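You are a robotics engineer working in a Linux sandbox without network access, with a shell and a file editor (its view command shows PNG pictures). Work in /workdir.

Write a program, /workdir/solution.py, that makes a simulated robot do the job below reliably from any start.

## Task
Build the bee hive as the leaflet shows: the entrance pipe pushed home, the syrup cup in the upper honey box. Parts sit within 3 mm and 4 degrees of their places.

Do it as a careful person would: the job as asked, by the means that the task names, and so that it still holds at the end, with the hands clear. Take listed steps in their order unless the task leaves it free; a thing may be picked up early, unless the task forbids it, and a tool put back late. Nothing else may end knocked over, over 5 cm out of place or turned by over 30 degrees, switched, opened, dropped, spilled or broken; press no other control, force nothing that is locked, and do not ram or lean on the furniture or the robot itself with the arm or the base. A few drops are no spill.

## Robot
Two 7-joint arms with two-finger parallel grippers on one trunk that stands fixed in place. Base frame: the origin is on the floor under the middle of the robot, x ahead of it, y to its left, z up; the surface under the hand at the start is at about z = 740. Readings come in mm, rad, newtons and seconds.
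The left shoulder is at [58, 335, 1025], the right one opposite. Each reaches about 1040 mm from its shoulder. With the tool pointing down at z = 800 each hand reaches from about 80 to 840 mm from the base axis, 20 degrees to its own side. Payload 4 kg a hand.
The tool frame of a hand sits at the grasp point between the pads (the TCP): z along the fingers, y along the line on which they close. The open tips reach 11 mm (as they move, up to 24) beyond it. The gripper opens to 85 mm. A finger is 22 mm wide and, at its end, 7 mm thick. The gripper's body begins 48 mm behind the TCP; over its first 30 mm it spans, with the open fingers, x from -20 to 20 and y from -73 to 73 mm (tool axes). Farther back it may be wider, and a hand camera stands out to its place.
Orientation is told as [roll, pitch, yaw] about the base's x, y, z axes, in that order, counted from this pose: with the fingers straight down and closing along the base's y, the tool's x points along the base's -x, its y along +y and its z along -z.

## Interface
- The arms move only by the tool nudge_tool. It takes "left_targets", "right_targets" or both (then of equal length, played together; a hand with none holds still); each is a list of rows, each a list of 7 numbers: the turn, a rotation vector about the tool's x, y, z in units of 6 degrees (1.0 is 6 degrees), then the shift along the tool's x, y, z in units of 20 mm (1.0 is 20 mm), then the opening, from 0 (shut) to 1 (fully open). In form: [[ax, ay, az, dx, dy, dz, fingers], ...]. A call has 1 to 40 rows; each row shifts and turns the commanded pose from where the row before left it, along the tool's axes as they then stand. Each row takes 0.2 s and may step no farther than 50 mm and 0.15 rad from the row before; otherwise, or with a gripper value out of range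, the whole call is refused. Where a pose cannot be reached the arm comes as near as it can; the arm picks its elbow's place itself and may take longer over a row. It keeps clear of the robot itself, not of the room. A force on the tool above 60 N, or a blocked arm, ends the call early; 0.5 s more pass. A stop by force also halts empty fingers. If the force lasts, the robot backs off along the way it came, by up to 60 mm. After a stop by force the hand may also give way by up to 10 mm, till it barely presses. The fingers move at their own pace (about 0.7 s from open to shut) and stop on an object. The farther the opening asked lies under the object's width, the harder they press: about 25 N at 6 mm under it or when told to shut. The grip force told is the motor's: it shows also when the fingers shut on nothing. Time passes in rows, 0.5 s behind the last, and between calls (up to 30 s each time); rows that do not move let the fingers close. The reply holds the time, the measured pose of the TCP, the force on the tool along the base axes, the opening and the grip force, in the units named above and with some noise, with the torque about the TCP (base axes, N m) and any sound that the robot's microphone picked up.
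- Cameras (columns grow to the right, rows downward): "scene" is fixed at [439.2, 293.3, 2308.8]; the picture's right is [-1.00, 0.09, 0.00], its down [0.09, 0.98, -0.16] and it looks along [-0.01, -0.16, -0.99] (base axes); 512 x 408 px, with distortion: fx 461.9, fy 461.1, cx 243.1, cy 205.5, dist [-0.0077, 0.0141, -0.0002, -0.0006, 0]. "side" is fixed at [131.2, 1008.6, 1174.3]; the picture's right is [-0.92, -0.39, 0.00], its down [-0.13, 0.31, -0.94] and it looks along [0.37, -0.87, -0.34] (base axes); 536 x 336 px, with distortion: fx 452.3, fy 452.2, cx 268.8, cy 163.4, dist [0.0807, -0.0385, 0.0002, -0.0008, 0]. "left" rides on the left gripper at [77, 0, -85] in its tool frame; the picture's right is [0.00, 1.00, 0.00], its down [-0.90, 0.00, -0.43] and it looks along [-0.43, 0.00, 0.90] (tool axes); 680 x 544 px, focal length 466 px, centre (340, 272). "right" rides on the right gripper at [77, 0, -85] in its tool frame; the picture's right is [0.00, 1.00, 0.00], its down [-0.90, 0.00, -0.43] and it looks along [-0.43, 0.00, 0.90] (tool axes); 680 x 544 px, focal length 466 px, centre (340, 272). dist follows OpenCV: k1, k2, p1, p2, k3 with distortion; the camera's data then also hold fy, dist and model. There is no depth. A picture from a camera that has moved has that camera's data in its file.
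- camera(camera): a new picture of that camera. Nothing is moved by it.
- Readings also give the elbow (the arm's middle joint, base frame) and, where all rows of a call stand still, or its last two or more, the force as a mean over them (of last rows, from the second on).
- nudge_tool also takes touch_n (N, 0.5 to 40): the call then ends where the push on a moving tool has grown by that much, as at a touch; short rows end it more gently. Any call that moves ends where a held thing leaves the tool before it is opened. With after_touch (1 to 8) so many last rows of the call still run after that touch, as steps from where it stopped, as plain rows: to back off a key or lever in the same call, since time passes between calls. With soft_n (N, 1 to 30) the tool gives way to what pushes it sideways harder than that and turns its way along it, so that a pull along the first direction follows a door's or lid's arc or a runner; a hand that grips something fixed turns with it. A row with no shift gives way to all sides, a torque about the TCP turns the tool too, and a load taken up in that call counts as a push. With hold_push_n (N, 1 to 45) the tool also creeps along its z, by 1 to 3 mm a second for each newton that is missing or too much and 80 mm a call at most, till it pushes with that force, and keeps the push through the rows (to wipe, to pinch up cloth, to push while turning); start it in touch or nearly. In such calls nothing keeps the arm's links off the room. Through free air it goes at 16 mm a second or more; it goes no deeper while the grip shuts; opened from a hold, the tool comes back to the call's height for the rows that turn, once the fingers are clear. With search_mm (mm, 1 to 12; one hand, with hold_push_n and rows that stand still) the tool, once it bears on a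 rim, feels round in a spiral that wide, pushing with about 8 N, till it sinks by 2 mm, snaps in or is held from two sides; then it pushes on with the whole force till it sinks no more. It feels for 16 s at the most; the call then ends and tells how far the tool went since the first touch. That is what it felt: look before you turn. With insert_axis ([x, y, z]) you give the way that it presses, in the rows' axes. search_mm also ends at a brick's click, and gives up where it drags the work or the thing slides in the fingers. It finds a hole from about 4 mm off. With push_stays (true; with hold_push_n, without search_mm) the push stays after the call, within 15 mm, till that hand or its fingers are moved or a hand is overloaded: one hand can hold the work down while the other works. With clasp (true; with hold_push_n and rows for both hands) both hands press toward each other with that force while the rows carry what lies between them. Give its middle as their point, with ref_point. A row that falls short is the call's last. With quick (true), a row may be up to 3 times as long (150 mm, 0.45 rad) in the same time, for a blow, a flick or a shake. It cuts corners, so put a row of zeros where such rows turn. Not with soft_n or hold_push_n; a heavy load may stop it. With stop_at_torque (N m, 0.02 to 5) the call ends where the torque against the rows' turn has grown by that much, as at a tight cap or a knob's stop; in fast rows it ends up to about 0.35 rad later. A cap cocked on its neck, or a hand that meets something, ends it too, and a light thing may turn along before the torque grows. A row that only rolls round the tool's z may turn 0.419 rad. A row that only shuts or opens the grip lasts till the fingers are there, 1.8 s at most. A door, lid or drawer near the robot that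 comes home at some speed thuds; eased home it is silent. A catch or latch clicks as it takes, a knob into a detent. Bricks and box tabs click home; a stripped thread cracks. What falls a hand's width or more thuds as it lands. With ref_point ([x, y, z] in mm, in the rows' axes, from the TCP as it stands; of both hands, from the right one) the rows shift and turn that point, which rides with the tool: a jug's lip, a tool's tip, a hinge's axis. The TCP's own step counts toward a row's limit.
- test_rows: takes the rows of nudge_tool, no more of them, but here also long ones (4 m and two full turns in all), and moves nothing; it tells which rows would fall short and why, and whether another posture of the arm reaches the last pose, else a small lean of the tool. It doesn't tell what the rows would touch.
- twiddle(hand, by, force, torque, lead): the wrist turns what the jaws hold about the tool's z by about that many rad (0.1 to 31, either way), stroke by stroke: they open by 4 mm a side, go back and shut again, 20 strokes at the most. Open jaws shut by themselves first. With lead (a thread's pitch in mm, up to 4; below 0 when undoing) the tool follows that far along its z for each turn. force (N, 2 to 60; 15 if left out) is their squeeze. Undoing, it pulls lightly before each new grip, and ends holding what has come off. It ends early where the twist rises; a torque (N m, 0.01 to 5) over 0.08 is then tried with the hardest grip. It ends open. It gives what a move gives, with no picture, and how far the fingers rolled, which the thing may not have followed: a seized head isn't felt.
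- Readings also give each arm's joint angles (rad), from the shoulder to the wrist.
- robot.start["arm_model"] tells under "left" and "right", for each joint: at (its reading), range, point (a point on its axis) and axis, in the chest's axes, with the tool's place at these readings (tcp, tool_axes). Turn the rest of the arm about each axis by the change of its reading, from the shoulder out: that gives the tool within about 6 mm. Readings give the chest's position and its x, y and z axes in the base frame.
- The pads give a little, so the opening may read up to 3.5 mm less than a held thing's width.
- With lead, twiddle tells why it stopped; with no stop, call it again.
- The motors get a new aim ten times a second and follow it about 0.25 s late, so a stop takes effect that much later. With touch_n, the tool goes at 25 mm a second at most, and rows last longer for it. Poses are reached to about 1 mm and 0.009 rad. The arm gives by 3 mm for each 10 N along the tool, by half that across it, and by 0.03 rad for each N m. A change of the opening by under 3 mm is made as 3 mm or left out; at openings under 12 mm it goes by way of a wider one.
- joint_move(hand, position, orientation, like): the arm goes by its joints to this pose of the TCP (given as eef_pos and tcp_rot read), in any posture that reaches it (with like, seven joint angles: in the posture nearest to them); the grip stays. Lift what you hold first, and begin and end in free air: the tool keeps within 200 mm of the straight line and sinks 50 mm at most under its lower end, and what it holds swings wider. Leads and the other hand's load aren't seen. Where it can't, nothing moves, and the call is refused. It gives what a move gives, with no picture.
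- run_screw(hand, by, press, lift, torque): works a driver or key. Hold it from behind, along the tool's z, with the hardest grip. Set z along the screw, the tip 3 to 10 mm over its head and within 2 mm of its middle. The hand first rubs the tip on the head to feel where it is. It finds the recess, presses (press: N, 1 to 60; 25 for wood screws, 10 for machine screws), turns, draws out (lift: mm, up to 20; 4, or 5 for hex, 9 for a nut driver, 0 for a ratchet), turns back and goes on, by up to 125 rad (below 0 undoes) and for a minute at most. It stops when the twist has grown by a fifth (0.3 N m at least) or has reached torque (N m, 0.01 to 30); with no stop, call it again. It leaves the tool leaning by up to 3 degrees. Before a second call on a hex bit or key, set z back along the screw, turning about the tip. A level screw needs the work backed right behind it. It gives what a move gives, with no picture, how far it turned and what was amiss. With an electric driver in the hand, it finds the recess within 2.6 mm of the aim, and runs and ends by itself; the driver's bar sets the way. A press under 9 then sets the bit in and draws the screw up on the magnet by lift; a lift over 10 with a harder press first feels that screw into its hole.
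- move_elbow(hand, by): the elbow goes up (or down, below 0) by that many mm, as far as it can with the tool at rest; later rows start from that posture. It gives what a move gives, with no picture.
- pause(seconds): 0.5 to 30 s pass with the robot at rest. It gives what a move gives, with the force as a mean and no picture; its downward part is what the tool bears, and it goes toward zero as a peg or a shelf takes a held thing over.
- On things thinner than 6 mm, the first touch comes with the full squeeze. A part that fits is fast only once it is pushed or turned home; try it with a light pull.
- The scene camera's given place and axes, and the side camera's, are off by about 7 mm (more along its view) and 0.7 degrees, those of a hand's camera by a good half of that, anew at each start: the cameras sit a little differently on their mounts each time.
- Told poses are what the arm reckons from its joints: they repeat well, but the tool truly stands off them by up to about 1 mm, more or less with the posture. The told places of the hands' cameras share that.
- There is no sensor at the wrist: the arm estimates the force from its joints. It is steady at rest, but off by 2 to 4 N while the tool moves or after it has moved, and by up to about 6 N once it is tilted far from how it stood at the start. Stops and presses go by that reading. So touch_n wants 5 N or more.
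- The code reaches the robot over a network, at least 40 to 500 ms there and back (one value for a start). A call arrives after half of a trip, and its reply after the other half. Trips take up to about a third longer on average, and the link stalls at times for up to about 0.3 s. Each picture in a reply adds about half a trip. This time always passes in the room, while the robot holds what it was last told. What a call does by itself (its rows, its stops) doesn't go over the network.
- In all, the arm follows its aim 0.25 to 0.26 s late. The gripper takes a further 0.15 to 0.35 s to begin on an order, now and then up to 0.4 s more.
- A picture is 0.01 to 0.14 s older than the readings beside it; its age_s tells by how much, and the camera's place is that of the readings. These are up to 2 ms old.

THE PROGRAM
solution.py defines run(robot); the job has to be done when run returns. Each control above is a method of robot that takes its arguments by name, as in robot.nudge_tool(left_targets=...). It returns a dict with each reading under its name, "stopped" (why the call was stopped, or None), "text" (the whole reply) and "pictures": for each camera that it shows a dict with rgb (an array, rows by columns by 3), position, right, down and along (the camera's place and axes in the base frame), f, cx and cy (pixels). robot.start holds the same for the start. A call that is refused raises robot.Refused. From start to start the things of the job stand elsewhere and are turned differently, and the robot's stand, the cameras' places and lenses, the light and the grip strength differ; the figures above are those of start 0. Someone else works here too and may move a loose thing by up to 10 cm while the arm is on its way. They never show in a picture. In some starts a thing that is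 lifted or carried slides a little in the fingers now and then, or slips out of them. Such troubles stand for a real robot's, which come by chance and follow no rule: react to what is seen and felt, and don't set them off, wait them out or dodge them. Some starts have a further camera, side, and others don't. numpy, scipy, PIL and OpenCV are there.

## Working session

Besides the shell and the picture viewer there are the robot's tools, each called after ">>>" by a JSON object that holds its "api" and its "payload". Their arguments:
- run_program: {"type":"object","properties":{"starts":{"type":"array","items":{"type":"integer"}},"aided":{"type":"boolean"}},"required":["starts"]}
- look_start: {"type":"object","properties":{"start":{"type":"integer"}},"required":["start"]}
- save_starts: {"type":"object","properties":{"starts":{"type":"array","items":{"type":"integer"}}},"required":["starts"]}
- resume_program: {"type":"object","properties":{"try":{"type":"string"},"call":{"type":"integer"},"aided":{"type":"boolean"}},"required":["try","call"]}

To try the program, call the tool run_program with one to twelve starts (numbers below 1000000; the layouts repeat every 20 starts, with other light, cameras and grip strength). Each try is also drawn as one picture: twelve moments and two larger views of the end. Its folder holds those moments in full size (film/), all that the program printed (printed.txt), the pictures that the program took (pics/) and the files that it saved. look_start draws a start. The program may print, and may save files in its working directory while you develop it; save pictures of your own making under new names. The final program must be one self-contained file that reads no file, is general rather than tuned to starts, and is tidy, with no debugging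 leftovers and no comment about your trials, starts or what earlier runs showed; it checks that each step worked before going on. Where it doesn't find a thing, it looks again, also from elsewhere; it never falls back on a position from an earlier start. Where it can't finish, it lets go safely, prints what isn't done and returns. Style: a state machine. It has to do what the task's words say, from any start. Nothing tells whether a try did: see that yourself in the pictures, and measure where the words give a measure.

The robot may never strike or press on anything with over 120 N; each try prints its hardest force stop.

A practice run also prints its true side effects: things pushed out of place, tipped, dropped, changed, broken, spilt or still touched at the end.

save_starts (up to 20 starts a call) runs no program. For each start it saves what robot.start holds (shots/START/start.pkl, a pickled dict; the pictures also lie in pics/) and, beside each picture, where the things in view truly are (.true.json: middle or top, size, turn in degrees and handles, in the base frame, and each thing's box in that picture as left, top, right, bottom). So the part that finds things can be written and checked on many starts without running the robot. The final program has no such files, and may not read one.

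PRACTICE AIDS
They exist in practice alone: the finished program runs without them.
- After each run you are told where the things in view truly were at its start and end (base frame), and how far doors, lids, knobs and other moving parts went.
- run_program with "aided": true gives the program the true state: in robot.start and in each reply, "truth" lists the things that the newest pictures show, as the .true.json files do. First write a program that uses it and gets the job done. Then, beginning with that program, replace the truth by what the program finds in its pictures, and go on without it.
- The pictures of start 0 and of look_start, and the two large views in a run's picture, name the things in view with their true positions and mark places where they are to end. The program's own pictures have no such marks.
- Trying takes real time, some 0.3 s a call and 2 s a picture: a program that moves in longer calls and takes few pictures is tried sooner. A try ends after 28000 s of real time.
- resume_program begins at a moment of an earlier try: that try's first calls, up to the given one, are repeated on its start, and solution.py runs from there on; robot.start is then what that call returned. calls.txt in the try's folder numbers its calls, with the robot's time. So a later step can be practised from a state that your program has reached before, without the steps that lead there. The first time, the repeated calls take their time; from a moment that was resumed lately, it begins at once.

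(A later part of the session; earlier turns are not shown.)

View /tmp/m.png

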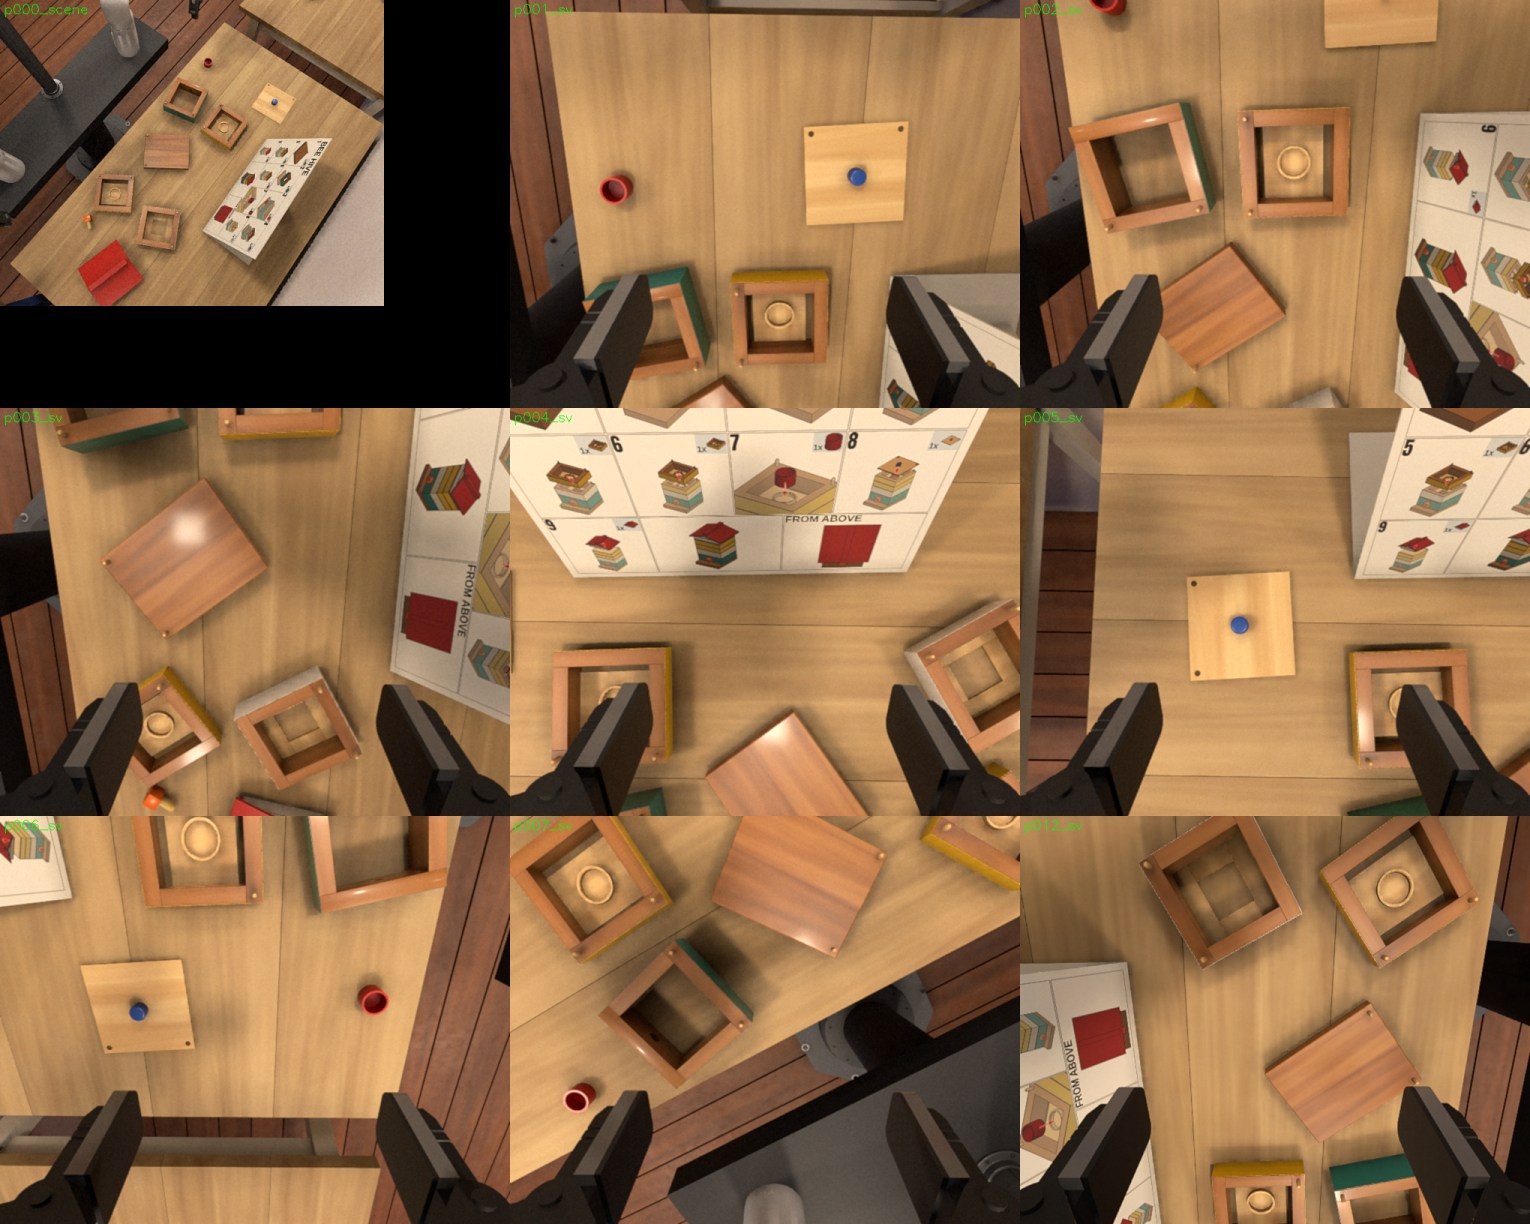

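>>> {"api": "run_program", "payload": {"starts": [0,1,4,5,6,7,8,9,10,11,12,13], "aided": true}}

```text
start 0: the program ran to its end; ended at 105 s after 45 calls; force stops 0; side effects: none; picture: runs/010_start0/film.png
truly, at the start (base frame, mm): hive floor middle [374.0, -8.0, 757.0], turned 67.0 degrees; nest box middle [380.0, 243.0, 771.0], turned 92.0 degrees; brood box middle [573.0, -87.0, 766.0], turned -125.0 degrees; honey box middle [371.0, -195.0, 762.0], turned 74.0 degrees; honey box middle [601.0, 212.0, 762.0], turned 114.0 degrees; syrup cup middle [418.0, 402.0, 752.0], turned -5.0 degrees; inner cover middle [559.0, 482.0, 750.0], turned -139.0 degrees; hive roof middle [522.0, -441.0, 772.0], turned 139.0 degrees; entrance pipe middle [301.0, -398.0, 752.0], turned 7.0 degrees
truly, at the end (base frame, mm): hive floor middle [374.0, -8.0, 757.0], turned 67.0 degrees; nest box middle [380.0, 243.0, 771.0], turned 92.0 degrees; brood box middle [573.0, -87.0, 766.0], turned -125.0 degrees; honey box middle [371.0, -195.0, 762.0], turned 74.0 degrees; honey box middle [601.0, 212.0, 762.0], turned 114.0 degrees; syrup cup middle [418.0, 402.0, 752.0], turned -5.0 degrees; inner cover middle [559.0, 482.0, 750.0], turned -139.0 degrees; hive roof middle [522.0, -441.0, 772.0], turned 139.0 degrees; entrance pipe middle [301.0, -398.0, 752.0], turned 7.0 degrees
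17  1.531  0.262  0.784  0.009] [ 0.78 -0.02] [  1. -10.   3.] 1065
sv err [-0.32 -0.4  -0.66  0.    0.34 -0.01] F [-0.3  2.2 -0.5] gap 85.0 t 40.3
    0 [-0.705  0.567 -1.107  1.246  0.497  1.611  1.264] [ 1.53 -1.48] [-16. -72.  28.] 1088
sv err [ 0.83 -0.18 -2.22 -0.07  0.2  -0.23] F [0.4 1.4 0.6] gap 85.0 t 43.8
    0 [-0.553  0.068 -1.075  1.693  0.059  1.239 -0.012] [1.26 0.22] [33. 44. -6.] 1091
cal err [ 0.31 -0.84 -1.17 -0.23  0.29  0.07] F [0.5 0.8 1.4] gap 85.0 t 47.6
    0 [-0.646  0.41  -1.171  1.981  0.433  1.037  1.023] [ 0.98 -1.16] [-22. -43.  15.] 945
skip 0 1.5546682061187673
cal err [ 0.53  0.79 -1.03  0.3  -0.2  -0.07] F [-0.4  1.1  0.9] gap 85.0 t 54.9
    0.65 [ 0.176  0.319 -0.374  1.878  0.271  1.098 -2.426] [1.14 2.59] [21. 32. -8.] 941
sv err [ 0.75  0.5  -0.11  0.13  0.2  -0.07] F [ 0.4  0.5 -0.5] gap 85.0 t 63.0
    0 [-0.239  0.492 -0.002  1.079  0.173  1.527 -1.335] [ 1.58 -1.51] [ -6. -49.  -6.] 1091
sv err [ 0.18  0.4  -0.31  0.24  0.2  -0.07] F [-0.4 -1.6 -0.2] gap 85.0 t 65.9
    0 [ 0.155  0.483 -0.075  1.096  0.209  1.599 -1.789] [ 1.65 -1.94] [ 13. -40.  -8.] 1091
sv err [ 0.57 -0.1  -0.24  0.21  0.08  0.1 ] F [-0.5 -0.6 -0.9] gap 85.0 t 68.7
    0.79 [ 0.548  0.744 -0.063  0.635  0.197  1.855 -2.122] [ 1.9  -2.21] [ 14. -16.  -8.] 1091
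sv err [ 0.64  0.8  -0.88 -0.1   0.19 -0.02] F [ 0.  -1.9 -1.2] gap 85.0 t 73.4
    0 [ 0.283  0.443 -0.344  1.388  0.529  0.934 -0.796] [ 0.99 -0.89] [ 14. -17.  -6.] 1065
sv err [ 0.18  1.4  -0.69 -0.16  0.19  0.08] F [-0.7 -1.9 -0.8] gap 85.0 t 76.7
    0 [-0.618  0.358 -0.501  1.541  0.11   0.764  0.129] [0.78 0.02] [ -0. -17.  -3.] 1065
sv err [-1.22 -1.1  -0.46 -0.4  -0.23  0.18] F [ 1.3 -1.9  0.5] gap 85.0 t 81.6
    0 [-0.613  0.476 -0.857  1.262  0.36   1.55   1.375] [1.53 1.47] [-2. 36. 10.] 1088
sv err [-0.72  0.11  0.14 -0.21  0.08 -0.11] F [-0.2 -1.   0.4] gap 85.0 t 85.1
    0 [-0.339  0.042 -0.841  1.705  0.033  1.232  0.017] [ 1.26 -0.22] [ 39. -53.  -6.] 1091
cal err [-1.44  0.43 -0.47  0.   -0.11  0.21] F [-0.8 -2.4  0.8] gap 85.0 t 88.8
    0 [ 0.031  0.846 -0.887  1.169  0.632  1.393  0.901] [1.29 1.12] [-43.  58.  34.] 945
cal err [ 0.54  1.1  -0.83 -0.15  0.5   0.08] F [ 1.9 -0.9 -0.6] gap 85.0 t 93.8
    0 [ 0.475  0.394 -0.258  1.911  0.702  0.611 -1.236] [ 0.74 -1.4 ] [ 32. -33. -10.] 927
cal err [ 1.57 -0.9  -0.03  0.16 -0.09  0.07] F [-0.1 -0.7  1.6] gap 85.0 t 98.5
    0.44 [ 0.562  0.836  0.021  0.925  0.117  1.492 -2.309] [ 1.55 -2.46] [ 25. -34. -11.] 941

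start 1: the program ran to its end; ended at 94 s after 47 calls; force stops 0; side effects: none; picture: runs/010_start1/film.png
truly, at the start (base frame, mm): hive floor middle [647.0, 23.0, 757.0], turned 97.0 degrees; nest box middle [441.0, 140.0, 771.0], turned 20.0 degrees; brood box middle [679.0, -214.0, 766.0], turned -89.0 degrees; honey box middle [473.0, -126.0, 762.0], turned -92.0 degrees; honey box middle [701.0, 252.0, 762.0], turned 89.0 degrees; syrup cup middle [411.0, 288.0, 752.0], turned -40.0 degrees; inner cover middle [531.0, 390.0, 750.0], turned 2.0 degrees; hive roof middle [692.0, -413.0, 772.0], turned 149.0 degrees; entrance pipe middle [408.0, -436.0, 752.0], turned 154.0 degrees
truly, at the end (base frame, mm): hive floor middle [647.0, 23.0, 757.0], turned 97.0 degrees; nest box middle [441.0, 140.0, 771.0], turned 20.0 degrees; brood box middle [679.0, -214.0, 766.0], turned -89.0 degrees; honey box middle [473.0, -126.0, 762.0], turned -92.0 degrees; honey box middle [701.0, 252.0, 762.0], turned 89.0 degrees; syrup cup middle [411.0, 288.0, 752.0], turned -40.0 degrees; inner cover middle [531.0, 390.0, 750.0], turned 2.0 degrees; hive roof middle [692.0, -413.0, 772.0], turned 149.0 degrees; entrance pipe middle [408.0, -436.0, 752.0], turned 154.0 degrees; hive leaflet middle [911.0, -35.0, 873.0], turned -81.0 degrees
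 37.6
    0 [-0.679  0.525 -1.009  1.255  0.435  1.58   1.314] [ 1.53 -1.47] [ -7. -57.  20.] 1088
sv err [-0.1  -0.5  -0.66  0.09  0.43  0.11] F [-1.4  0.7 -1.1] gap 85.3 t 40.9
    0 [-0.478  0.051 -0.984  1.703  0.042  1.229  0.012] [1.26 0.22] [38. 49. -6.] 1091
cal err [ 0.45 -0.05 -0.87  0.23  0.11  0.19] F [-1.1  0.6 -0.4] gap 85.3 t 44.2
    0 [-0.229  0.602 -1.059  1.712  0.567  1.166  0.761] [ 1.07 -1.01] [-47. -60.  31.] 945
cal err [ 0.41 -0.3  -0.56 -0.19  0.5  -0.08] F [-0.3  1.3 -1.6] gap 85.3 t 48.8
    0.49 [ 0.539  0.129 -0.312  2.293  0.761  0.546 -1.47 ] [0.73 1.71] [ 56.  40. -10.] 927
cal err [ 0.37  0.36 -0.85 -0.21 -0.32 -0.13] F [-1.8 -0.1 -0.8] gap 85.3 t 53.1
    0.73 [ 0.579  0.504 -0.037  1.55   0.148  1.211 -2.421] [1.28 2.64] [ 39.  46. -11.] 941
sv err [-0.27  0.1   0.53 -0.08  0.2   0.1 ] F [-0.7 -0.9 -0.8] gap 85.3 t 60.5
    0 [-0.326  0.504 -0.168  1.072  0.255  1.543 -1.395] [ 1.58 -1.51] [ -4. -31.  -5.] 1091
sv err [ 0.13 -0.1  -0.01 -0.1   0.2  -0.07] F [-0.4 -1.2 -1. ] gap 85.3 t 62.9
    0 [ 0.096  0.494 -0.185  1.087  0.258  1.613 -1.826] [ 1.65 -1.93] [  9. -28.  -6.] 1091
sv err [ 0.87 -0.1  -0.19  0.    0.2  -0.01] F [ 0.1 -2.4 -0.5] gap 85.3 t 65.3
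    0.8 [ 0.506  0.756 -0.199  0.621  0.29   1.874 -2.157] [ 1.9 -2.2] [ 6. -5. -7.] 1091
sv err [0.89 0.7  0.07 0.01 0.2  0.28] F [-1.1 -0.1  0. ] gap 85.3 t 69.4
    0 [ 0.206  0.461 -0.466  1.386  0.6    0.955 -0.846] [ 0.99 -0.88] [ 4. -5. -3.] 1065
sv err [-0.18  1.1  -0.66  0.13  0.08  0.28] F [-0.8 -1.5  0.1] gap 85.3 t 72.4
    0 [-0.714  0.386 -0.648  1.536  0.208  0.773  0.051] [0.78 0.02] [1. 1. 1.] 1065
sv err [-0.72  0.2  -0.36  0.11  0.11  0.18] F [ 0.4 -1.8 -0.1] gap 85.3 t 76.8
    0 [-0.668  0.531 -1.002  1.246  0.438  1.588  1.311] [1.53 1.47] [-12.  57.  21.] 1088
sv err [ 0.24  0.61 -0.3  -0.13 -0.09  0.11] F [-0.4 -1.3 -1. ] gap 85.3 t 79.9
    0 [-0.463  0.063 -0.984  1.695  0.056  1.241 -0.007] [ 1.26 -0.22] [ 33. -46.  -7.] 1091
cal err [-1.41  0.23 -0.37 -0.   -0.11 -0.02] F [-1.2 -1.3 -0.1] gap 85.3 t 83.3
    0.41 [-0.117  1.002 -0.918  0.833  0.735  1.555  1.232] [1.45 1.43] [-26.  63.  35.] 945
cal err [ 1.04  1.   -0.49  0.19  0.1   0.08] F [-0.1 -1.6 -0.2] gap 85.3 t 87.8
    0 [-0.026  0.49  -0.419  1.78   0.628  0.564 -0.787] [ 0.62 -0.89] [  6. -15.  -5.] 927
cal err [ 1.63 -0.4   0.18 -0.   -0.32  0.01] F [-0.6 -1.3  0. ] gap 85.3 t 92.1
    0.81 [ 0.293  0.984 -0.033  0.623  0.178  1.614 -2.058] [ 1.66 -2.15] [  8. -18. -11.] 941

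start 4: the program ran to its end; ended at 96 s after 45 calls; force stops 0; side effects: none; picture: runs/010_start4/film.png
truly, at the start (base frame, mm): hive floor middle [627.0, 91.0, 757.0], turned -101.0 degrees; nest box middle [472.0, 257.0, 771.0], turned -86.0 degrees; brood box middle [690.0, -103.0, 766.0], turned -177.0 degrees; honey box middle [480.0, -137.0, 762.0], turned -129.0 degrees; honey box middle [692.0, 280.0, 762.0], turned -107.0 degrees; syrup cup middle [485.0, 428.0, 752.0], turned 59.0 degrees; inner cover middle [632.0, 465.0, 750.0], turned 87.0 degrees; hive roof middle [684.0, -346.0, 772.0], turned -175.0 degrees; entrance pipe middle [468.0, 99.0, 752.0], turned 98.0 degrees
truly, at the end (base frame, mm): hive floor middle [627.0, 91.0, 757.0], turned -101.0 degrees; nest box middle [472.0, 257.0, 771.0], turned -86.0 degrees; brood box middle [690.0, -103.0, 766.0], turned -177.0 degrees; honey box middle [480.0, -137.0, 762.0], turned -129.0 degrees; honey box middle [692.0, 280.0, 762.0], turned -107.0 degrees; syrup cup middle [485.0, 428.0, 752.0], turned 59.0 degrees; inner cover middle [632.0, 465.0, 750.0], turned 87.0 degrees; hive roof middle [684.0, -346.0, 772.0], turned -175.0 degrees; entrance pipe middle [468.0, 99.0, 752.0], turned 98.0 degrees
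9 -0.653  1.536  0.218  0.777  0.047] [ 0.77 -0.02] [ 1. -2.  2.] 1065
sv err [-0.12  0.6   0.74  0.11  0.11  0.1 ] F [ 0.8 -0.1 -0.1] gap 85.3 t 39.2
    0 [-0.675  0.531 -1.012  1.257  0.443  1.581  1.309] [ 1.52 -1.47] [-10. -58.  22.] 1088
sv err [-1.01 -0.05 -0.01  0.06  0.08  0.28] F [ 0.   0.7 -1.2] gap 85.3 t 42.5
    0 [-0.457  0.051 -0.967  1.703  0.042  1.232  0.014] [1.26 0.23] [39. 50. -6.] 1091
cal err [-0.17 -0.15  0.13  0.11  0.11  0.3 ] F [ 0.  -0.5 -0.6] gap 85.3 t 45.9
    0 [-0.518  0.579 -1.037  1.731  0.541  1.148  1.072] [ 1.06 -1.29] [-25. -66.  29.] 945
cal err [-0.28 -0.6   0.22  0.06  0.21 -0.13] F [-0.7  0.1 -1.9] gap 85.3 t 50.8
    0.94 [-0.272  0.059 -0.623  2.384  0.562  0.34  -0.843] [0.53 1.3 ] [35. 68. -9.] 927
cal err [ 0.36  0.08  0.06 -0.25 -0.2   0.1 ] F [ 1.1  0.6 -0.8] gap 85.3 t 55.3
    0.39 [ 0.223  0.459 -0.188  1.642  0.251  1.15  -2.255] [1.21 2.43] [22. 41. -9.] 941
sv err [-0.05  0.6  -0.15  0.    0.2  -0.01] F [ 0.4 -2.9 -0.7] gap 85.3 t 62.8
    0 [-0.307  0.499 -0.131  1.075  0.237  1.538 -1.382] [ 1.58 -1.51] [ -3. -35.  -5.] 1091
sv err [ 0.05  0.8  -0.74  0.    0.2  -0.01] F [ 1.5 -0.3  1.7] gap 85.3 t 65.4
    0 [ 0.096  0.49  -0.187  1.091  0.26   1.613 -1.827] [ 1.65 -1.94] [ 11. -28.  -5.] 1091
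sv err [ 0.16  0.1  -0.21  0.    0.2  -0.01] F [-0.9 -0.7  0.1] gap 85.3 t 68.0
    0.77 [ 0.51   0.756 -0.192  0.623  0.284  1.873 -2.155] [ 1.89 -2.21] [ 7. -9. -4.] 1091
sv err [-0.11  0.1  -0.39 -0.13  0.31 -0.18] F [-1.8  0.9  2.7] gap 85.3 t 72.2
    0 [ 0.208  0.461 -0.469  1.389  0.609  0.955 -0.85 ] [ 0.99 -0.89] [ 5. -6. -2.] 1065
sv err [-0.35  0.7  -0.76  0.05  0.31 -0.08] F [-0.1 -2.   1.5] gap 85.3 t 75.3
    0 [-0.717  0.384 -0.651  1.541  0.211  0.766  0.054] [0.78 0.02] [ 2. -0.  1.] 1065
sv err [-0.72 -0.7  -0.46 -0.11 -0.    0.07] F [ 0.3 -1.3  0.3] gap 85.3 t 79.9
    0 [-0.675  0.527 -1.011  1.253  0.442  1.583  1.309] [1.52 1.47] [-10.  57.  21.] 1088
sv err [-0.55  0.3  -0.13 -0.13  0.26  0.11] F [ 0.7 -1.7  1.3] gap 85.3 t 83.1
    0 [-0.456  0.051 -0.963  1.703  0.042  1.23   0.007] [ 1.26 -0.22] [ 39. -51.  -7.] 1091
cal err [-0.3   0.83 -0.67 -0.17 -0.11  0.21] F [-1.4 -0.7 -0.1] gap 85.3 t 86.7
    0.85 [ 0.155  1.1   -0.881  0.539  0.764  1.667  1.176] [1.59 1.31] [-23.  40.  27.] 945
cal err [ 0.76  0.5  -0.84  0.08  0.38  0.19] F [-0.6 -2.3  0.8] gap 85.3 t 91.4
    0 [ 0.22   0.59  -0.417  1.606  0.716  0.709 -1.021] [ 0.75 -1.06] [ 5. -5. -3.] 927
skip 100 1.3974104166336487

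start 5: the program ran to its end; ended at 89 s after 45 calls; force stops 0; side effects: none; picture: runs/010_start5/film.png
truly, at the start (base frame, mm): hive floor middle [611.0, 47.0, 757.0], turned -88.0 degrees; nest box middle [500.0, 260.0, 771.0], turned 148.0 degrees; brood box middle [704.0, -149.0, 766.0], turned 24.0 degrees; honey box middle [510.0, -121.0, 762.0], turned -112.0 degrees; honey box middle [717.0, 206.0, 762.0], turned 96.0 degrees; syrup cup middle [542.0, 469.0, 752.0], turned -154.0 degrees; inner cover middle [800.0, 388.0, 750.0], turned 126.0 degrees; hive roof middle [653.0, -385.0, 772.0], turned 40.0 degrees; entrance pipe middle [493.0, -392.0, 752.0], turned -154.0 degrees
truly, at the end (base frame, mm): hive floor middle [611.0, 47.0, 757.0], turned -88.0 degrees; nest box middle [500.0, 260.0, 771.0], turned 148.0 degrees; brood box middle [704.0, -149.0, 766.0], turned 24.0 degrees; honey box middle [510.0, -121.0, 762.0], turned -112.0 degrees; honey box middle [717.0, 206.0, 762.0], turned 96.0 degrees; syrup cup middle [542.0, 469.0, 752.0], turned -154.0 degrees; inner cover middle [800.0, 388.0, 750.0], turned 126.0 degrees; hive roof middle [653.0, -385.0, 772.0], turned 40.0 degrees; entrance pipe middle [493.0, -392.0, 752.0], turned -154.0 degrees
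 0.421 -0.792  1.531  0.318  0.789 -0.033] [ 0.78 -0.02] [  3. -19.   5.] 1065
sv err [-1.12 -0.2  -1.36  0.29  0.    0.1 ] F [-0.1  1.2  0. ] gap 85.1 t 37.1
    0 [-0.726  0.585 -1.164  1.25   0.536  1.621  1.237] [ 1.53 -1.48] [-17. -80.  32.] 1088
sv err [ 0.07 -0.82 -0.73  0.26  0.37 -0.17] F [ 2.8  1.3 -0.3] gap 85.1 t 40.0
    0 [-0.606  0.07  -1.136  1.7    0.07   1.23  -0.019] [1.26 0.21] [34. 42. -7.] 1091
cal err [-0.12 -0.97 -1.77  0.4   0.4   0.19] F [ 1.7 -0.2 -0.9] gap 85.1 t 43.1
    0 [-0.538  0.696 -1.145  1.639  0.66   1.241  1.009] [ 1.1  -1.33] [-37. -95.  47.] 945
cal err [ 1.18 -0.3  -0.09 -0.15  0.32  0.08] F [ 2.9  0.7 -0.2] gap 85.1 t 47.6
    0.64 [-0.171  0.113 -0.49   2.32   0.555  0.346 -0.791] [0.51 1.21] [ 26.  59. -10.] 927
cal err [ 0.79  1.13 -1.08 -0.15 -0.2  -0.13] F [1.3 0.3 0.7] gap 85.1 t 51.7
    0.3 [ 0.241  0.508 -0.129  1.548  0.229  1.183 -2.199] [1.25 2.38] [ 19.  43. -11.] 941
sv err [ 0.63  0.4   0.58 -0.15 -0.2   0.21] F [-2.1 -0.6 -0.4] gap 85.1 t 59.0
    0 [-0.307  0.503 -0.122  1.068  0.227  1.541 -1.377] [ 1.58 -1.51] [ -5. -35.  -4.] 1091
sv err [ 0.44 -0.3  -0.06 -0.04 -0.09  0.21] F [ 0.  -0.1  0.7] gap 85.1 t 61.1
    0 [ 0.096  0.494 -0.178  1.087  0.251  1.613 -1.824] [ 1.65 -1.94] [  9. -28.  -5.] 1091
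sv err [ 0.72 -0.8  -0.52 -0.04 -0.2   0.21] F [-0.7 -0.9 -0.6] gap 85.1 t 63.4
    0.78 [ 0.508  0.754 -0.185  0.621  0.274  1.871 -2.154] [ 1.89 -2.21] [ 7. -7. -4.] 1091
sv err [ 1.52  1.3  -0.61 -0.19  0.02  0.13] F [-2.4 -0.2  1.6] gap 85.1 t 67.3
    0 [ 0.211  0.463 -0.459  1.377  0.597  0.963 -0.841] [ 0.99 -0.89] [ 5. -6. -2.] 1065
sv err [ 0.6   2.2  -0.21  0.01  0.02  0.18] F [-1.4  0.5  1.2] gap 85.1 t 70.0
    0 [-0.705  0.387 -0.635  1.531  0.204  0.778  0.054] [0.78 0.02] [0. 0. 1.] 1065
sv err [-1.52 -0.4  -0.76 -0.11  0.34  0.01] F [0.3 0.1 0.8] gap 85.1 t 74.3
    0 [-0.674  0.527 -1.     1.25   0.433  1.583  1.319] [1.53 1.47] [-9. 56. 21.] 1088
sv err [ 0.19  0.37 -1.22 -0.02  0.08  0.11] F [ 1.4 -2.3  0.4] gap 85.1 t 77.3
    0 [-0.461  0.058 -0.976  1.696  0.049  1.237  0.002] [ 1.26 -0.22] [ 36. -49.  -7.] 1091
cal err [-1.68  1.2  -1.27  0.17  0.17  0.1 ] F [-0.6 -0.5  0.8] gap 85.1 t 80.5
    0.84 [ 0.089  1.101 -0.857  0.522  0.742  1.674  1.265] [1.59 1.38] [-21.  38.  28.] 945
cal err [ 1.92  1.   -0.96  0.09  0.21  0.29] F [-0.8 -1.   0.7] gap 85.1 t 85.0
    0 [ 0.115  0.579 -0.417  1.623  0.675  0.672 -0.904] [ 0.7  -0.96] [ 5. -7. -2.] 927
skip 100 1.328027175009008

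start 6: the program ran to its end; ended at 93 s after 45 calls; force stops 0; side effects: none; picture: runs/010_start6/film.png
truly, at the start (base frame, mm): hive floor middle [608.0, 8.0, 757.0], turned -89.0 degrees; nest box middle [520.0, 161.0, 771.0], turned 92.0 degrees; brood box middle [702.0, -146.0, 766.0], turned 173.0 degrees; honey box middle [500.0, -174.0, 762.0], turned -109.0 degrees; honey box middle [705.0, 180.0, 762.0], turned 145.0 degrees; syrup cup middle [546.0, 397.0, 752.0], turned -108.0 degrees; inner cover middle [702.0, 420.0, 750.0], turned -42.0 degrees; hive roof middle [669.0, -377.0, 772.0], turned -108.0 degrees; entrance pipe middle [456.0, -360.0, 752.0], turned 24.0 degrees
truly, at the end (base frame, mm): hive floor middle [608.0, 8.0, 757.0], turned -89.0 degrees; nest box middle [520.0, 161.0, 771.0], turned 92.0 degrees; brood box middle [702.0, -146.0, 766.0], turned 173.0 degrees; honey box middle [500.0, -174.0, 762.0], turned -109.0 degrees; honey box middle [705.0, 180.0, 762.0], turned 145.0 degrees; syrup cup middle [546.0, 397.0, 752.0], turned -108.0 degrees; inner cover middle [702.0, 420.0, 750.0], turned -42.0 degrees; hive roof middle [669.0, -377.0, 772.0], turned -108.0 degrees; entrance pipe middle [456.0, -360.0, 752.0], turned 24.0 degrees
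71   0.391 -0.644  1.531  0.204  0.778  0.056] [ 0.78 -0.02] [-1. -1.  2.] 1065
sv err [-1.32  0.3  -0.16 -0.11  0.23  0.1 ] F [ 1.9 -0.2  0.6] gap 85.3 t 38.4
    0 [-0.672  0.531 -1.004  1.248  0.438  1.587  1.318] [ 1.53 -1.47] [-11. -57.  22.] 1088
sv err [ 0.14 -0.73 -0.82  0.11 -0.03 -0.  ] F [0.3 0.4 0.8] gap 85.3 t 41.6
    0 [-0.468  0.059 -0.981  1.696  0.051  1.237  0.002] [1.26 0.22] [35. 48. -7.] 1091
cal err [-0.27 -0.13 -0.37 -0.11  0.4  -0.21] F [1.  0.9 0.7] gap 85.3 t 44.9
    0 [-0.23   0.737 -1.025  1.485  0.635  1.281  0.88 ] [ 1.15 -1.16] [-47. -76.  42.] 945
cal err [ 0.83 -0.5  -0.03 -0.03 -0.19 -0.19] F [2.2 2.9 1.7] gap 85.3 t 49.5
    0.01 [ 0.386  0.225 -0.227  2.159  0.656  0.485 -1.145] [0.65 1.45] [ 41.  50. -10.] 927
cal err [ 1.03  0.89 -0.43  0.14 -0.09 -0.13] F [1.4 1.3 0.5] gap 85.3 t 53.8
    0.48 [ 0.531  0.63   0.079  1.325  0.094  1.295 -2.243] [1.36 2.49] [ 34.  58. -11.] 941
sv err [-1.02 -0.3   1.31 -0.28 -0.32 -0.01] F [-0.6  1.5  0.2] gap 85.3 t 61.2
    0 [-0.311  0.508 -0.133  1.065  0.232  1.548 -1.379] [ 1.58 -1.51] [ -6. -34.  -4.] 1091
sv err [-0.23  0.5  -0.28 -0.11 -0.2  -0.01] F [-1.  -0.4 -0.7] gap 85.3 t 63.6
    0 [ 0.091  0.494 -0.188  1.087  0.253  1.614 -1.826] [ 1.65 -1.94] [  9. -27.  -6.] 1091
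sv err [ 0.27  0.7  -1.41 -0.11 -0.2  -0.01] F [-1.1  0.4 -0.5] gap 85.3 t 65.9
    0.8 [ 0.506  0.752 -0.192  0.621  0.278  1.873 -2.154] [ 1.9 -2.2] [ 6. -5. -7.] 1091
sv err [ 0.36 -0.5  -1.39  0.24 -0.03  0.08] F [-1.9  1.2  1.1] gap 85.3 t 70.0
    0 [ 0.208  0.461 -0.464  1.381  0.593  0.958 -0.838] [ 0.99 -0.88] [ 4. -5. -3.] 1065
sv err [ 0.16  0.5   0.34  0.07 -0.09  0.18] F [-1.2 -0.1  1.1] gap 85.3 t 73.0
    0 [-0.703  0.389 -0.637  1.531  0.204  0.778  0.052] [0.78 0.02] [-1. -0.  1.] 1065
sv err [-0.42  0.1  -0.06 -0.    0.11  0.01] F [-0.7 -0.5  0.3] gap 85.3 t 77.5
    0 [-0.668  0.525 -0.997  1.251  0.435  1.581  1.316] [1.53 1.47] [-10.  56.  21.] 1088
sv err [-0.73  0.13 -1.89  0.11  0.31  0.  ] F [-0.2 -1.1  0.4] gap 85.3 t 80.6
    0 [-0.468  0.047 -0.97   1.7    0.035  1.236  0.017] [ 1.26 -0.22] [ 40. -50.  -6.] 1091
cal err [ 0.67 -0.01 -0.87 -0.11  0.23 -0.07] F [ 0.  -0.6  0.5] gap 85.3 t 84.1
    0.85 [ 0.082  1.094 -0.883  0.557  0.759  1.66   1.243] [1.6  1.38] [-21.  44.  24.] 945
cal err [ 0.34 -1.1  -1.36  0.31  0.1   0.19] F [-0.7 -0.2 -0.8] gap 85.3 t 88.6
    0 [ 0.117  0.579 -0.433  1.627  0.684  0.675 -0.918] [ 0.71 -0.97] [ 4. -5. -3.] 927
skip 100 1.3413285492603237

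start 7: the program ran to its end; ended at 90 s after 45 calls; force stops 0; side effects: none; picture: runs/010_start7/film.png
truly, at the start (base frame, mm): hive floor middle [508.0, 141.0, 757.0], turned -85.0 degrees; nest box middle [384.0, 323.0, 771.0], turned 171.0 degrees; brood box middle [589.0, -59.0, 766.0], turned -121.0 degrees; honey box middle [411.0, -52.0, 762.0], turned -178.0 degrees; honey box middle [575.0, 324.0, 762.0], turned -69.0 degrees; syrup cup middle [432.0, 475.0, 752.0], turned -115.0 degrees; inner cover middle [650.0, 591.0, 750.0], turned 63.0 degrees; hive roof middle [581.0, -305.0, 772.0], turned -162.0 degrees; entrance pipe middle [410.0, -250.0, 752.0], turned -13.0 degrees
truly, at the end (base frame, mm): hive floor middle [508.0, 141.0, 757.0], turned -85.0 degrees; nest box middle [384.0, 323.0, 771.0], turned 171.0 degrees; brood box middle [589.0, -59.0, 766.0], turned -121.0 degrees; honey box middle [411.0, -52.0, 762.0], turned -178.0 degrees; honey box middle [575.0, 324.0, 762.0], turned -69.0 degrees; syrup cup middle [432.0, 475.0, 752.0], turned -115.0 degrees; inner cover middle [650.0, 591.0, 750.0], turned 63.0 degrees; hive roof middle [581.0, -305.0, 772.0], turned -162.0 degrees; entrance pipe middle [410.0, -250.0, 752.0], turned -13.0 degrees; hive leaflet middle [839.0, 235.0, 873.0], turned -102.0 degrees
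6  0.389 -0.656  1.536  0.22   0.777  0.044] [ 0.78 -0.02] [ 1. -3. -0.] 1065
sv err [-0.82  0.8   0.94 -0.17 -0.11  0.1 ] F [ 1.   1.  -0.2] gap 85.2 t 36.6
    0 [-0.675  0.534 -1.018  1.253  0.449  1.588  1.306] [ 1.53 -1.48] [-11. -60.  21.] 1088
sv err [-1.09 -0.05  0.48  0.21  0.2   0.11] F [ 0.9  2.6 -1.2] gap 85.2 t 39.6
    0 [-0.457  0.051 -0.969  1.705  0.045  1.23   0.007] [1.26 0.21] [36. 47. -6.] 1091
cal err [-0.09  0.35  0.83  0.11 -0.23  0.07] F [ 1.3  0.3 -0.2] gap 85.2 t 42.9
    0 [-0.808  0.314 -1.011  2.012  0.325  0.981  1.384] [ 0.98 -1.4 ] [ -1. -10.   2.] 945
skip 0 1.745016286526079
cal err [ 0.44 -0.18  1.09 -0.08  0.08 -0.18] F [-0.3  1.   0.2] gap 85.2 t 49.7
    0.35 [-0.019  0.262 -0.347  1.963  0.284  1.033 -2.229] [1.1  2.41] [17. 44. -9.] 941
sv err [-0.19  0.3   0.03 -0.02  0.03  0.1 ] F [-1.4  0.6 -1.4] gap 85.2 t 57.0
    0 [-0.309  0.501 -0.133  1.072  0.234  1.541 -1.382] [ 1.57 -1.51] [ -4. -34.  -2.] 1091
sv err [-0.28  0.5  -0.59  0.    0.03 -0.01] F [-0.7 -1.3 -0.8] gap 85.2 t 59.2
    0 [ 0.091  0.494 -0.194  1.087  0.26   1.614 -1.829] [ 1.64 -1.94] [  9. -28.  -3.] 1091
sv err [ 0.5   0.5   0.15  0.    0.03 -0.01] F [-1.3  0.6  0.3] gap 85.2 t 61.6
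    0.74 [ 0.504  0.752 -0.199  0.628  0.286  1.868 -2.159] [ 1.88 -2.22] [ 8. -8. -2.] 1091
sv err [ 0.14  0.5  -0.82 -0.22  0.31  0.18] F [-1.2  1.6  0.6] gap 85.2 t 65.6
    0 [ 0.209  0.459 -0.466  1.388  0.609  0.958 -0.853] [ 0.98 -0.89] [ 7. -6. -1.] 1065
sv err [ 0.4   1.   -0.67 -0.22  0.31  0.18] F [0.5 2.1 0. ] gap 85.2 t 68.5
    0 [-0.714  0.386 -0.651  1.538  0.218  0.771  0.042] [0.77 0.02] [1. 1. 2.] 1065
sv err [-0.82 -0.4  -0.66 -0.29  0.11  0.07] F [-0.7  0.  -1.5] gap 85.2 t 72.9
    0 [-0.681  0.529 -1.018  1.255  0.443  1.583  1.306] [1.52 1.47] [-9. 58. 22.] 1088
sv err [-0.88  0.32 -0.29 -0.1   0.43 -0.06] F [ 1.1  0.2 -1.2] gap 85.2 t 75.9
    0 [-0.466  0.047 -0.969  1.705  0.038  1.229  0.016] [ 1.26 -0.23] [ 41. -51.  -6.] 1091
cal err [-0.27 -0.48 -0.27  0.11  0.11  0.1 ] F [-0.7  1.6 -0.3] gap 85.2 t 79.2
    0 [ 0.084  0.934 -0.97   1.042  0.726  1.48   0.862] [1.34 1.1 ] [-50.  63.  47.] 945
cal err [-0.08  0.7  -0.45  0.04  0.21 -0.08] F [ 0.   1.1 -0.5] gap 85.2 t 83.6
    0 [ 0.442  0.464 -0.354  1.812  0.747  0.686 -1.276] [ 0.77 -1.39] [ 22. -19.  -6.] 927
cal err [ 1.05  0.11 -0.12  0.1   0.08  0.07] F [ 1.3  1.1 -0.7] gap 85.2 t 87.9
    0.59 [ 0.559  0.932 -0.063  0.735  0.178  1.599 -2.353] [ 1.63 -2.45] [ 17. -20.  -5.] 941

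start 8: the program ran to its end; ended at 94 s after 47 calls; force stops 0; side effects: none; picture: runs/010_start8/film.png
truly, at the start (base frame, mm): hive floor middle [484.0, -64.0, 757.0], turned -178.0 degrees; nest box middle [588.0, 109.0, 771.0], turned -104.0 degrees; brood box middle [650.0, -327.0, 766.0], turned -117.0 degrees; honey box middle [482.0, -273.0, 762.0], turned -94.0 degrees; honey box middle [673.0, -102.0, 762.0], turned 108.0 degrees; syrup cup middle [436.0, 261.0, 752.0], turned 140.0 degrees; inner cover middle [709.0, 329.0, 750.0], turned 6.0 degrees; hive roof middle [598.0, -514.0, 772.0], turned 175.0 degrees; entrance pipe middle [468.0, -435.0, 752.0], turned -133.0 degrees
truly, at the end (base frame, mm): hive floor middle [484.0, -64.0, 757.0], turned -178.0 degrees; nest box middle [588.0, 109.0, 771.0], turned -104.0 degrees; brood box middle [650.0, -327.0, 766.0], turned -117.0 degrees; honey box middle [482.0, -273.0, 762.0], turned -94.0 degrees; honey box middle [673.0, -102.0, 762.0], turned 108.0 degrees; syrup cup middle [436.0, 261.0, 752.0], turned 140.0 degrees; inner cover middle [709.0, 329.0, 750.0], turned 6.0 degrees; hive roof middle [598.0, -514.0, 772.0], turned 175.0 degrees; entrance pipe middle [468.0, -435.0, 752.0], turned -133.0 degrees
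  0.5] gap 85.3 t 36.9
    0 [-0.606  0.475 -0.84   1.26   0.347  1.546  1.382] [ 1.53 -1.47] [ -3. -34.  11.] 1088
sv err [ 0.28 -1.52  0.42  0.05  0.08 -0.28] F [-0.2  1.3 -0.7] gap 85.3 t 39.9
    0 [-0.323  0.045 -0.82   1.702  0.03   1.234  0.017] [1.26 0.22] [38. 52. -7.] 1091
cal err [-1.84 -0.36  0.93 -0.23  0.   -0.5 ] F [0.5 0.5 1. ] gap 85.3 t 43.1
    0 [ 0.002  0.852 -0.855  1.147  0.614  1.395  0.962] [ 1.3  -1.17] [-38. -57.  32.] 945
cal err [ 0.83 -1.4  -0.03 -0.19  0.1  -0.45] F [ 0.7 -2.8  1.8] gap 85.3 t 47.5
    0 [ 0.436  0.387 -0.204  1.913  0.628  0.565 -1.11 ] [0.71 1.34] [ 34.  40. -11.] 927
cal err [ 2.24  1.25  1.1   0.09 -0.2  -0.52] F [-0.8 -1.4 -0.9] gap 85.3 t 51.8
    0.36 [ 0.543  0.843  0.089  0.916  0.068  1.491 -2.243] [1.54 2.42] [26. 42. -8.] 941
sv err [-0.83 -0.2   0.22  0.02  0.08 -0.12] F [0.5 0.4 0.1] gap 85.3 t 59.4
    0 [-0.38   0.511 -0.276  1.07   0.309  1.552 -1.429] [ 1.58 -1.5 ] [ -1. -19.  -5.] 1091
sv err [-0.32  0.4  -0.91  0.03  0.2  -0.18] F [ 1.   0.5 -0.2] gap 85.3 t 61.6
    0 [ 0.026  0.504 -0.321  1.086  0.323  1.627 -1.871] [ 1.65 -1.93] [  5. -13.  -5.] 1091
sv err [-0.37  0.9  -1.22  0.14 -0.03 -0.12] F [ 1.3 -0.2  0.4] gap 85.3 t 63.9
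    0.82 [ 0.476  0.761 -0.305  0.623  0.36   1.878 -2.189] [ 1.9 -2.2] [ 1.  3. -7.] 1091
sv err [ 0.38 -0.5  -1.84  0.18  0.2   0.08] F [-1.2  0.  -0.7] gap 85.3 t 67.9
    0 [ 0.143  0.48  -0.581  1.381  0.672  0.986 -0.892] [ 0.99 -0.88] [-5.  7. -1.] 1065
sv err [-0.23  0.3  -0.58  0.18  0.2   0.08] F [0.1 1.3 0.3] gap 85.3 t 70.9
    0 [-0.789  0.415 -0.773  1.534  0.304  0.787 -0.023] [0.78 0.02] [ 2. 17.  4.] 1065
sv err [-0.32 -0.6  -1.16 -0.29  0.   -0.22] F [ 1.4  0.3 -0.4] gap 85.3 t 75.3
    0 [-0.724  0.581 -1.157  1.253  0.531  1.618  1.241] [1.53 1.48] [-15.  79.  31.] 1088
sv err [-1.07  0.12 -1.24 -0.03  0.31  0.17] F [0.3 0.1 0.2] gap 85.3 t 78.3
    0 [-0.6    0.063 -1.122  1.702  0.059  1.232 -0.009] [ 1.26 -0.21] [ 35. -43.  -7.] 1091
cal err [ 0.79  0.42 -0.27  0.11  0.29 -0.13] F [0.  0.7 0.4] gap 85.3 t 81.5
    0 [-0.401  0.955 -1.033  1.044  0.773  1.501  1.309] [1.35 1.58] [-21.  87.  51.] 945
cal err [ 0.9  -0.9  -0.66  0.12  0.21 -0.02] F [0.9 0.3 0. ] gap 85.3 t 85.9
    0.18 [-0.412  0.428 -0.56   1.922  0.571  0.464 -0.524] [ 0.5  -0.61] [ 1. -8. -3.] 927
cal err [-0.2   0.86 -1.05  0.02 -0.37 -0.1 ] F [ 1.7  0.1 -1. ] gap 85.3 t 90.1
    0.18 [ 0.101  0.81  -0.096  0.983  0.23   1.412 -1.957] [ 1.46 -2.07] [  8. -29. -10.] 941

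start 9: the program ran to its end; ended at 99 s after 47 calls; force stops 0; side effects: none; picture: runs/010_start9/film.png
truly, at the start (base frame, mm): hive floor middle [432.0, -25.0, 757.0], turned 94.0 degrees; nest box middle [388.0, 138.0, 771.0], turned -91.0 degrees; brood box middle [526.0, -197.0, 766.0], turned -94.0 degrees; honey box middle [343.0, -217.0, 762.0], turned 126.0 degrees; honey box middle [559.0, 147.0, 762.0], turned 2.0 degrees; syrup cup middle [496.0, 275.0, 752.0], turned 85.0 degrees; inner cover middle [480.0, 444.0, 750.0], turned -62.0 degrees; hive roof middle [454.0, -418.0, 772.0], turned -10.0 degrees; entrance pipe middle [324.0, -427.0, 752.0], turned 31.0 degrees; hive leaflet middle [764.0, -73.0, 873.0], turned -100.0 degrees
truly, at the end (base frame, mm): hive floor middle [432.0, -25.0, 757.0], turned 94.0 degrees; nest box middle [388.0, 138.0, 771.0], turned -91.0 degrees; brood box middle [526.0, -197.0, 766.0], turned -94.0 degrees; honey box middle [343.0, -217.0, 762.0], turned 126.0 degrees; honey box middle [559.0, 147.0, 762.0], turned 2.0 degrees; syrup cup middle [496.0, 275.0, 752.0], turned 85.0 degrees; inner cover middle [480.0, 444.0, 750.0], turned -62.0 degrees; hive roof middle [454.0, -418.0, 772.0], turned -10.0 degrees; entrance pipe middle [324.0, -427.0, 752.0], turned 31.0 degrees
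38.9
    0 [-0.667  0.524 -0.998  1.25   0.436  1.583  1.316] [ 1.53 -1.47] [-10. -55.  19.] 1088
sv err [-0.12 -0.45 -1.07 -0.23  0.43  0.  ] F [1.7 1.6 2.1] gap 85.0 t 42.1
    0 [-0.475  0.049 -0.977  1.702  0.035  1.23   0.017] [1.26 0.22] [39. 50. -6.] 1091
cal err [-0.39 -0.21 -1.07  0.23  0.29  0.13] F [2.5 0.7 2.3] gap 85.0 t 45.4
    0 [-0.257  0.497 -1.091  1.857  0.496  1.087  0.724] [ 1.02 -0.92] [-40. -47.  21.] 945
cal err [ 1.36 -0.3  -0.23 -0.36  0.33 -0.08] F [ 2.2 -0.5  1.2] gap 85.0 t 50.4
    0.8 [ 0.445  0.073 -0.572  2.363  0.766  0.607 -1.628] [0.8  1.87] [ 64.  29. -10.] 927
cal err [ 0.36  0.44 -1.46 -0.09 -0.2  -0.13] F [ 1.8 -0.1  0.7] gap 85.0 t 54.8
    0.9 [ 0.496  0.436 -0.26   1.684  0.232  1.182 -2.59 ] [1.23 2.74] [ 27.  26. -10.] 941
sv err [-0.32  0.2   0.82  0.02 -0.2  -0.12] F [-0.7  0.9  0.4] gap 85.0 t 62.4
    0 [-0.312  0.501 -0.136  1.073  0.232  1.538 -1.377] [ 1.58 -1.51] [ -3. -34.  -5.] 1091
sv err [-0.2   0.8  -0.48  0.02 -0.2  -0.12] F [-0.3 -0.9  0.3] gap 85.0 t 64.8
    0 [ 0.089  0.49  -0.192  1.091  0.255  1.611 -1.826] [ 1.65 -1.94] [ 10. -27.  -6.] 1091
sv err [ 0.1   0.9  -2.15  0.02 -0.32 -0.12] F [ 0.1 -0.1  0.2] gap 85.0 t 67.3
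    0.79 [ 0.506  0.749 -0.197  0.627  0.281  1.869 -2.155] [ 1.9  -2.21] [ 7. -5. -7.] 1091
sv err [ 0.47 -0.5  -2.6  -0.01  0.08  0.02] F [-1.  -0.5 -1. ] gap 85.0 t 71.4
    0 [ 0.211  0.459 -0.466  1.381  0.6    0.963 -0.843] [ 0.99 -0.89] [ 6. -6. -3.] 1065
sv err [-0.02  0.1  -0.34  0.18 -0.21  0.08] F [-0.1  0.7 -1.2] gap 85.0 t 74.5
    0 [-0.707  0.389 -0.644  1.529  0.209  0.784  0.051] [0.78 0.02] [0. 0. 1.] 1065
sv err [ 0.18 -0.5  -1.16 -0.11  0.29 -0.1 ] F [ 0.8 -1.2 -0.1] gap 85.0 t 79.1
    0 [-0.674  0.529 -1.007  1.25   0.436  1.585  1.314] [1.53 1.47] [-10.  57.  21.] 1088
sv err [-0.56 -0.8  -1.76  0.42  0.03 -0.11] F [ 0.2 -0.3 -0.1] gap 85.0 t 82.2
    0 [-0.48   0.058 -0.99   1.695  0.04   1.241  0.012] [ 1.26 -0.22] [ 36. -48.  -6.] 1091
cal err [ 1.15 -1.04 -0.87  0.11  0.63 -0.07] F [ 0.1 -0.9  0.9] gap 85.0 t 85.6
    0 [-0.307  0.717 -1.012  1.504  0.614  1.264  0.969] [1.15 1.23] [-39.  75.  39.] 945
cal err [ 0.1  -1.   -2.03  0.3  -0.08 -0.02] F [ 1.  -0.8 -1.1] gap 85.0 t 90.2
    0.16 [ 0.258  0.195 -0.241  2.196  0.606  0.431 -0.998] [ 0.6  -1.36] [ 38. -55. -11.] 927
cal err [-0.35  1.31 -1.49  0.02 -0.09 -0.1 ] F [-0.1 -1.9  0.9] gap 85.0 t 94.5
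    0.39 [ 0.471  0.604  0.077  1.372  0.105  1.265 -2.187] [ 1.33 -2.43] [ 34. -62. -10.] 941

start 10: the program ran to its end; ended at 102 s after 43 calls; force stops 0; side effects: none; picture: runs/010_start10/film.png
truly, at the start (base frame, mm): hive floor middle [525.0, -37.0, 757.0], turned -97.0 degrees; nest box middle [509.0, 197.0, 771.0], turned -177.0 degrees; brood box middle [734.0, -81.0, 766.0], turned -92.0 degrees; honey box middle [553.0, -254.0, 762.0], turned -136.0 degrees; honey box middle [711.0, 185.0, 762.0], turned -52.0 degrees; syrup cup middle [444.0, 356.0, 752.0], turned -111.0 degrees; inner cover middle [693.0, 396.0, 750.0], turned -55.0 degrees; hive roof middle [775.0, -459.0, 772.0], turned 161.0 degrees; entrance pipe middle [488.0, -453.0, 752.0], turned 49.0 degrees
truly, at the end (base frame, mm): hive floor middle [525.0, -37.0, 757.0], turned -97.0 degrees; nest box middle [509.0, 197.0, 771.0], turned -177.0 degrees; brood box middle [734.0, -81.0, 766.0], turned -92.0 degrees; honey box middle [553.0, -254.0, 762.0], turned -136.0 degrees; honey box middle [711.0, 185.0, 762.0], turned -52.0 degrees; syrup cup middle [444.0, 356.0, 752.0], turned -111.0 degrees; inner cover middle [693.0, 396.0, 750.0], turned -55.0 degrees; hive roof middle [775.0, -459.0, 772.0], turned 161.0 degrees; entrance pipe middle [488.0, -453.0, 752.0], turned 49.0 degrees
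388  0.618  0.962 -0.855] [0.99 0.89] [ 4.  3. -1.] 1065
sv err [-0.22  0.1   0.    0.01  0.19 -0.02] F [-1.2  0.8  0.5] gap 85.2 t 37.1
    0 [-0.7    0.382 -0.632  1.539  0.201  0.77   0.058] [ 0.78 -0.02] [1. 2. 0.] 1065
sv err [ 0.08  0.2   0.24  0.12 -0.29  0.22] F [1.1 1.1 0.3] gap 85.2 t 42.2
    0 [-0.674  0.531 -1.018  1.257  0.45   1.585  1.304] [ 1.53 -1.47] [-10. -57.  22.] 1088
sv err [-1.04  0.09 -0.02  0.12  0.08  0.28] F [0.2 1.2 0.7] gap 85.2 t 46.0
    0 [-0.457  0.052 -0.969  1.702  0.045  1.234  0.01 ] [1.26 0.22] [37. 50. -7.] 1091
cal err [ 0.31  0.89  0.23 -0.    0.17  0.02] F [0.4 1.4 0.9] gap 85.2 t 50.0
    0 [-0.332  0.695 -1.04   1.567  0.62   1.243  0.934] [ 1.12 -1.2 ] [-41. -76.  39.] 945
cal err [-0.21  0.1  -0.18 -0.23  0.1   0.24] F [-0.1  1.1  0.6] gap 85.2 t 55.2
    0.32 [ 0.264  0.168 -0.258  2.241  0.639  0.424 -1.051] [0.61 1.41] [ 41.  57. -10.] 927
cal err [-0.06 -1.11  0.19 -0.13  0.2   0.1 ] F [0.  0.2 2.3] gap 85.2 t 60.2
    0.44 [ 0.452  0.571  0.016  1.435  0.145  1.239 -2.236] [1.3  2.46] [ 32.  57. -10.] 941
sv err [ 0.67 -0.3   2.11 -0.28 -0.03 -0.01] F [-0.5 -2.1  0.7] gap 85.2 t 68.7
    0 [-0.307  0.506 -0.129  1.068  0.234  1.543 -1.377] [ 1.58 -1.51] [ -6. -34.  -4.] 1091
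sv err [-0.04 -0.5   2.09 -0.27 -0.03 -0.07] F [ 0.7 -1.6  1.5] gap 85.2 t 71.7
    0 [ 0.094  0.497 -0.182  1.086  0.255  1.614 -1.822] [ 1.65 -1.93] [  7. -27.  -5.] 1091
sv err [-0.23 -1.1   1.45 -0.28 -0.03 -0.01] F [-0.8 -0.7 -0.2] gap 85.2 t 74.8
    0.8 [ 0.51   0.761 -0.182  0.614  0.274  1.874 -2.152] [ 1.9 -2.2] [ 5. -7. -5.] 1091
sv err [ 0.76  1.4   1.5   0.01 -0.21  0.18] F [ 0.1  0.1 -2.8] gap 85.2 t 79.7
    0 [ 0.206  0.466 -0.464  1.381  0.597  0.96  -0.84 ] [ 0.99 -0.88] [ 2. -5. -2.] 1065
sv err [-0.84  1.7   1.27 -0.05 -0.21  0.28] F [ 0.7 -0.3 -2.4] gap 85.2 t 83.2
    0 [-0.705  0.389 -0.639  1.532  0.209  0.778  0.049] [0.78 0.02] [-1. -0.  2.] 1065
sv err [-0.22  0.5   0.44  0.11  0.    0.18] F [ 1.1 -0.6  1. ] gap 85.2 t 88.4
    0 [-0.663  0.529 -0.993  1.248  0.435  1.585  1.311] [1.53 1.47] [-12.  55.  20.] 1088
sv err [ 0.54  0.64  0.57 -0.   -0.09  0.  ] F [ 0.3 -1.  -0.4] gap 85.2 t 92.3
    0 [-0.45   0.065 -0.97   1.695  0.054  1.237 -0.003] [ 1.26 -0.22] [ 32. -46.  -7.] 1091
skip -100 1.459472719642433
cal err [-0.51  1.3   1.88  0.03 -0.36  0.19] F [ 0.6 -0.1 -0.9] gap 85.2 t 95.8
    0 [ 0.197  0.717 -0.506  1.403  0.761  0.833 -0.991] [ 0.81 -0.96] [-11.  14.   4.] 927
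skip 100 2.019921910148864

start 11: the program ran to its end; ended at 100 s after 45 calls; force stops 0; side effects: none; picture: runs/010_start11/film.png
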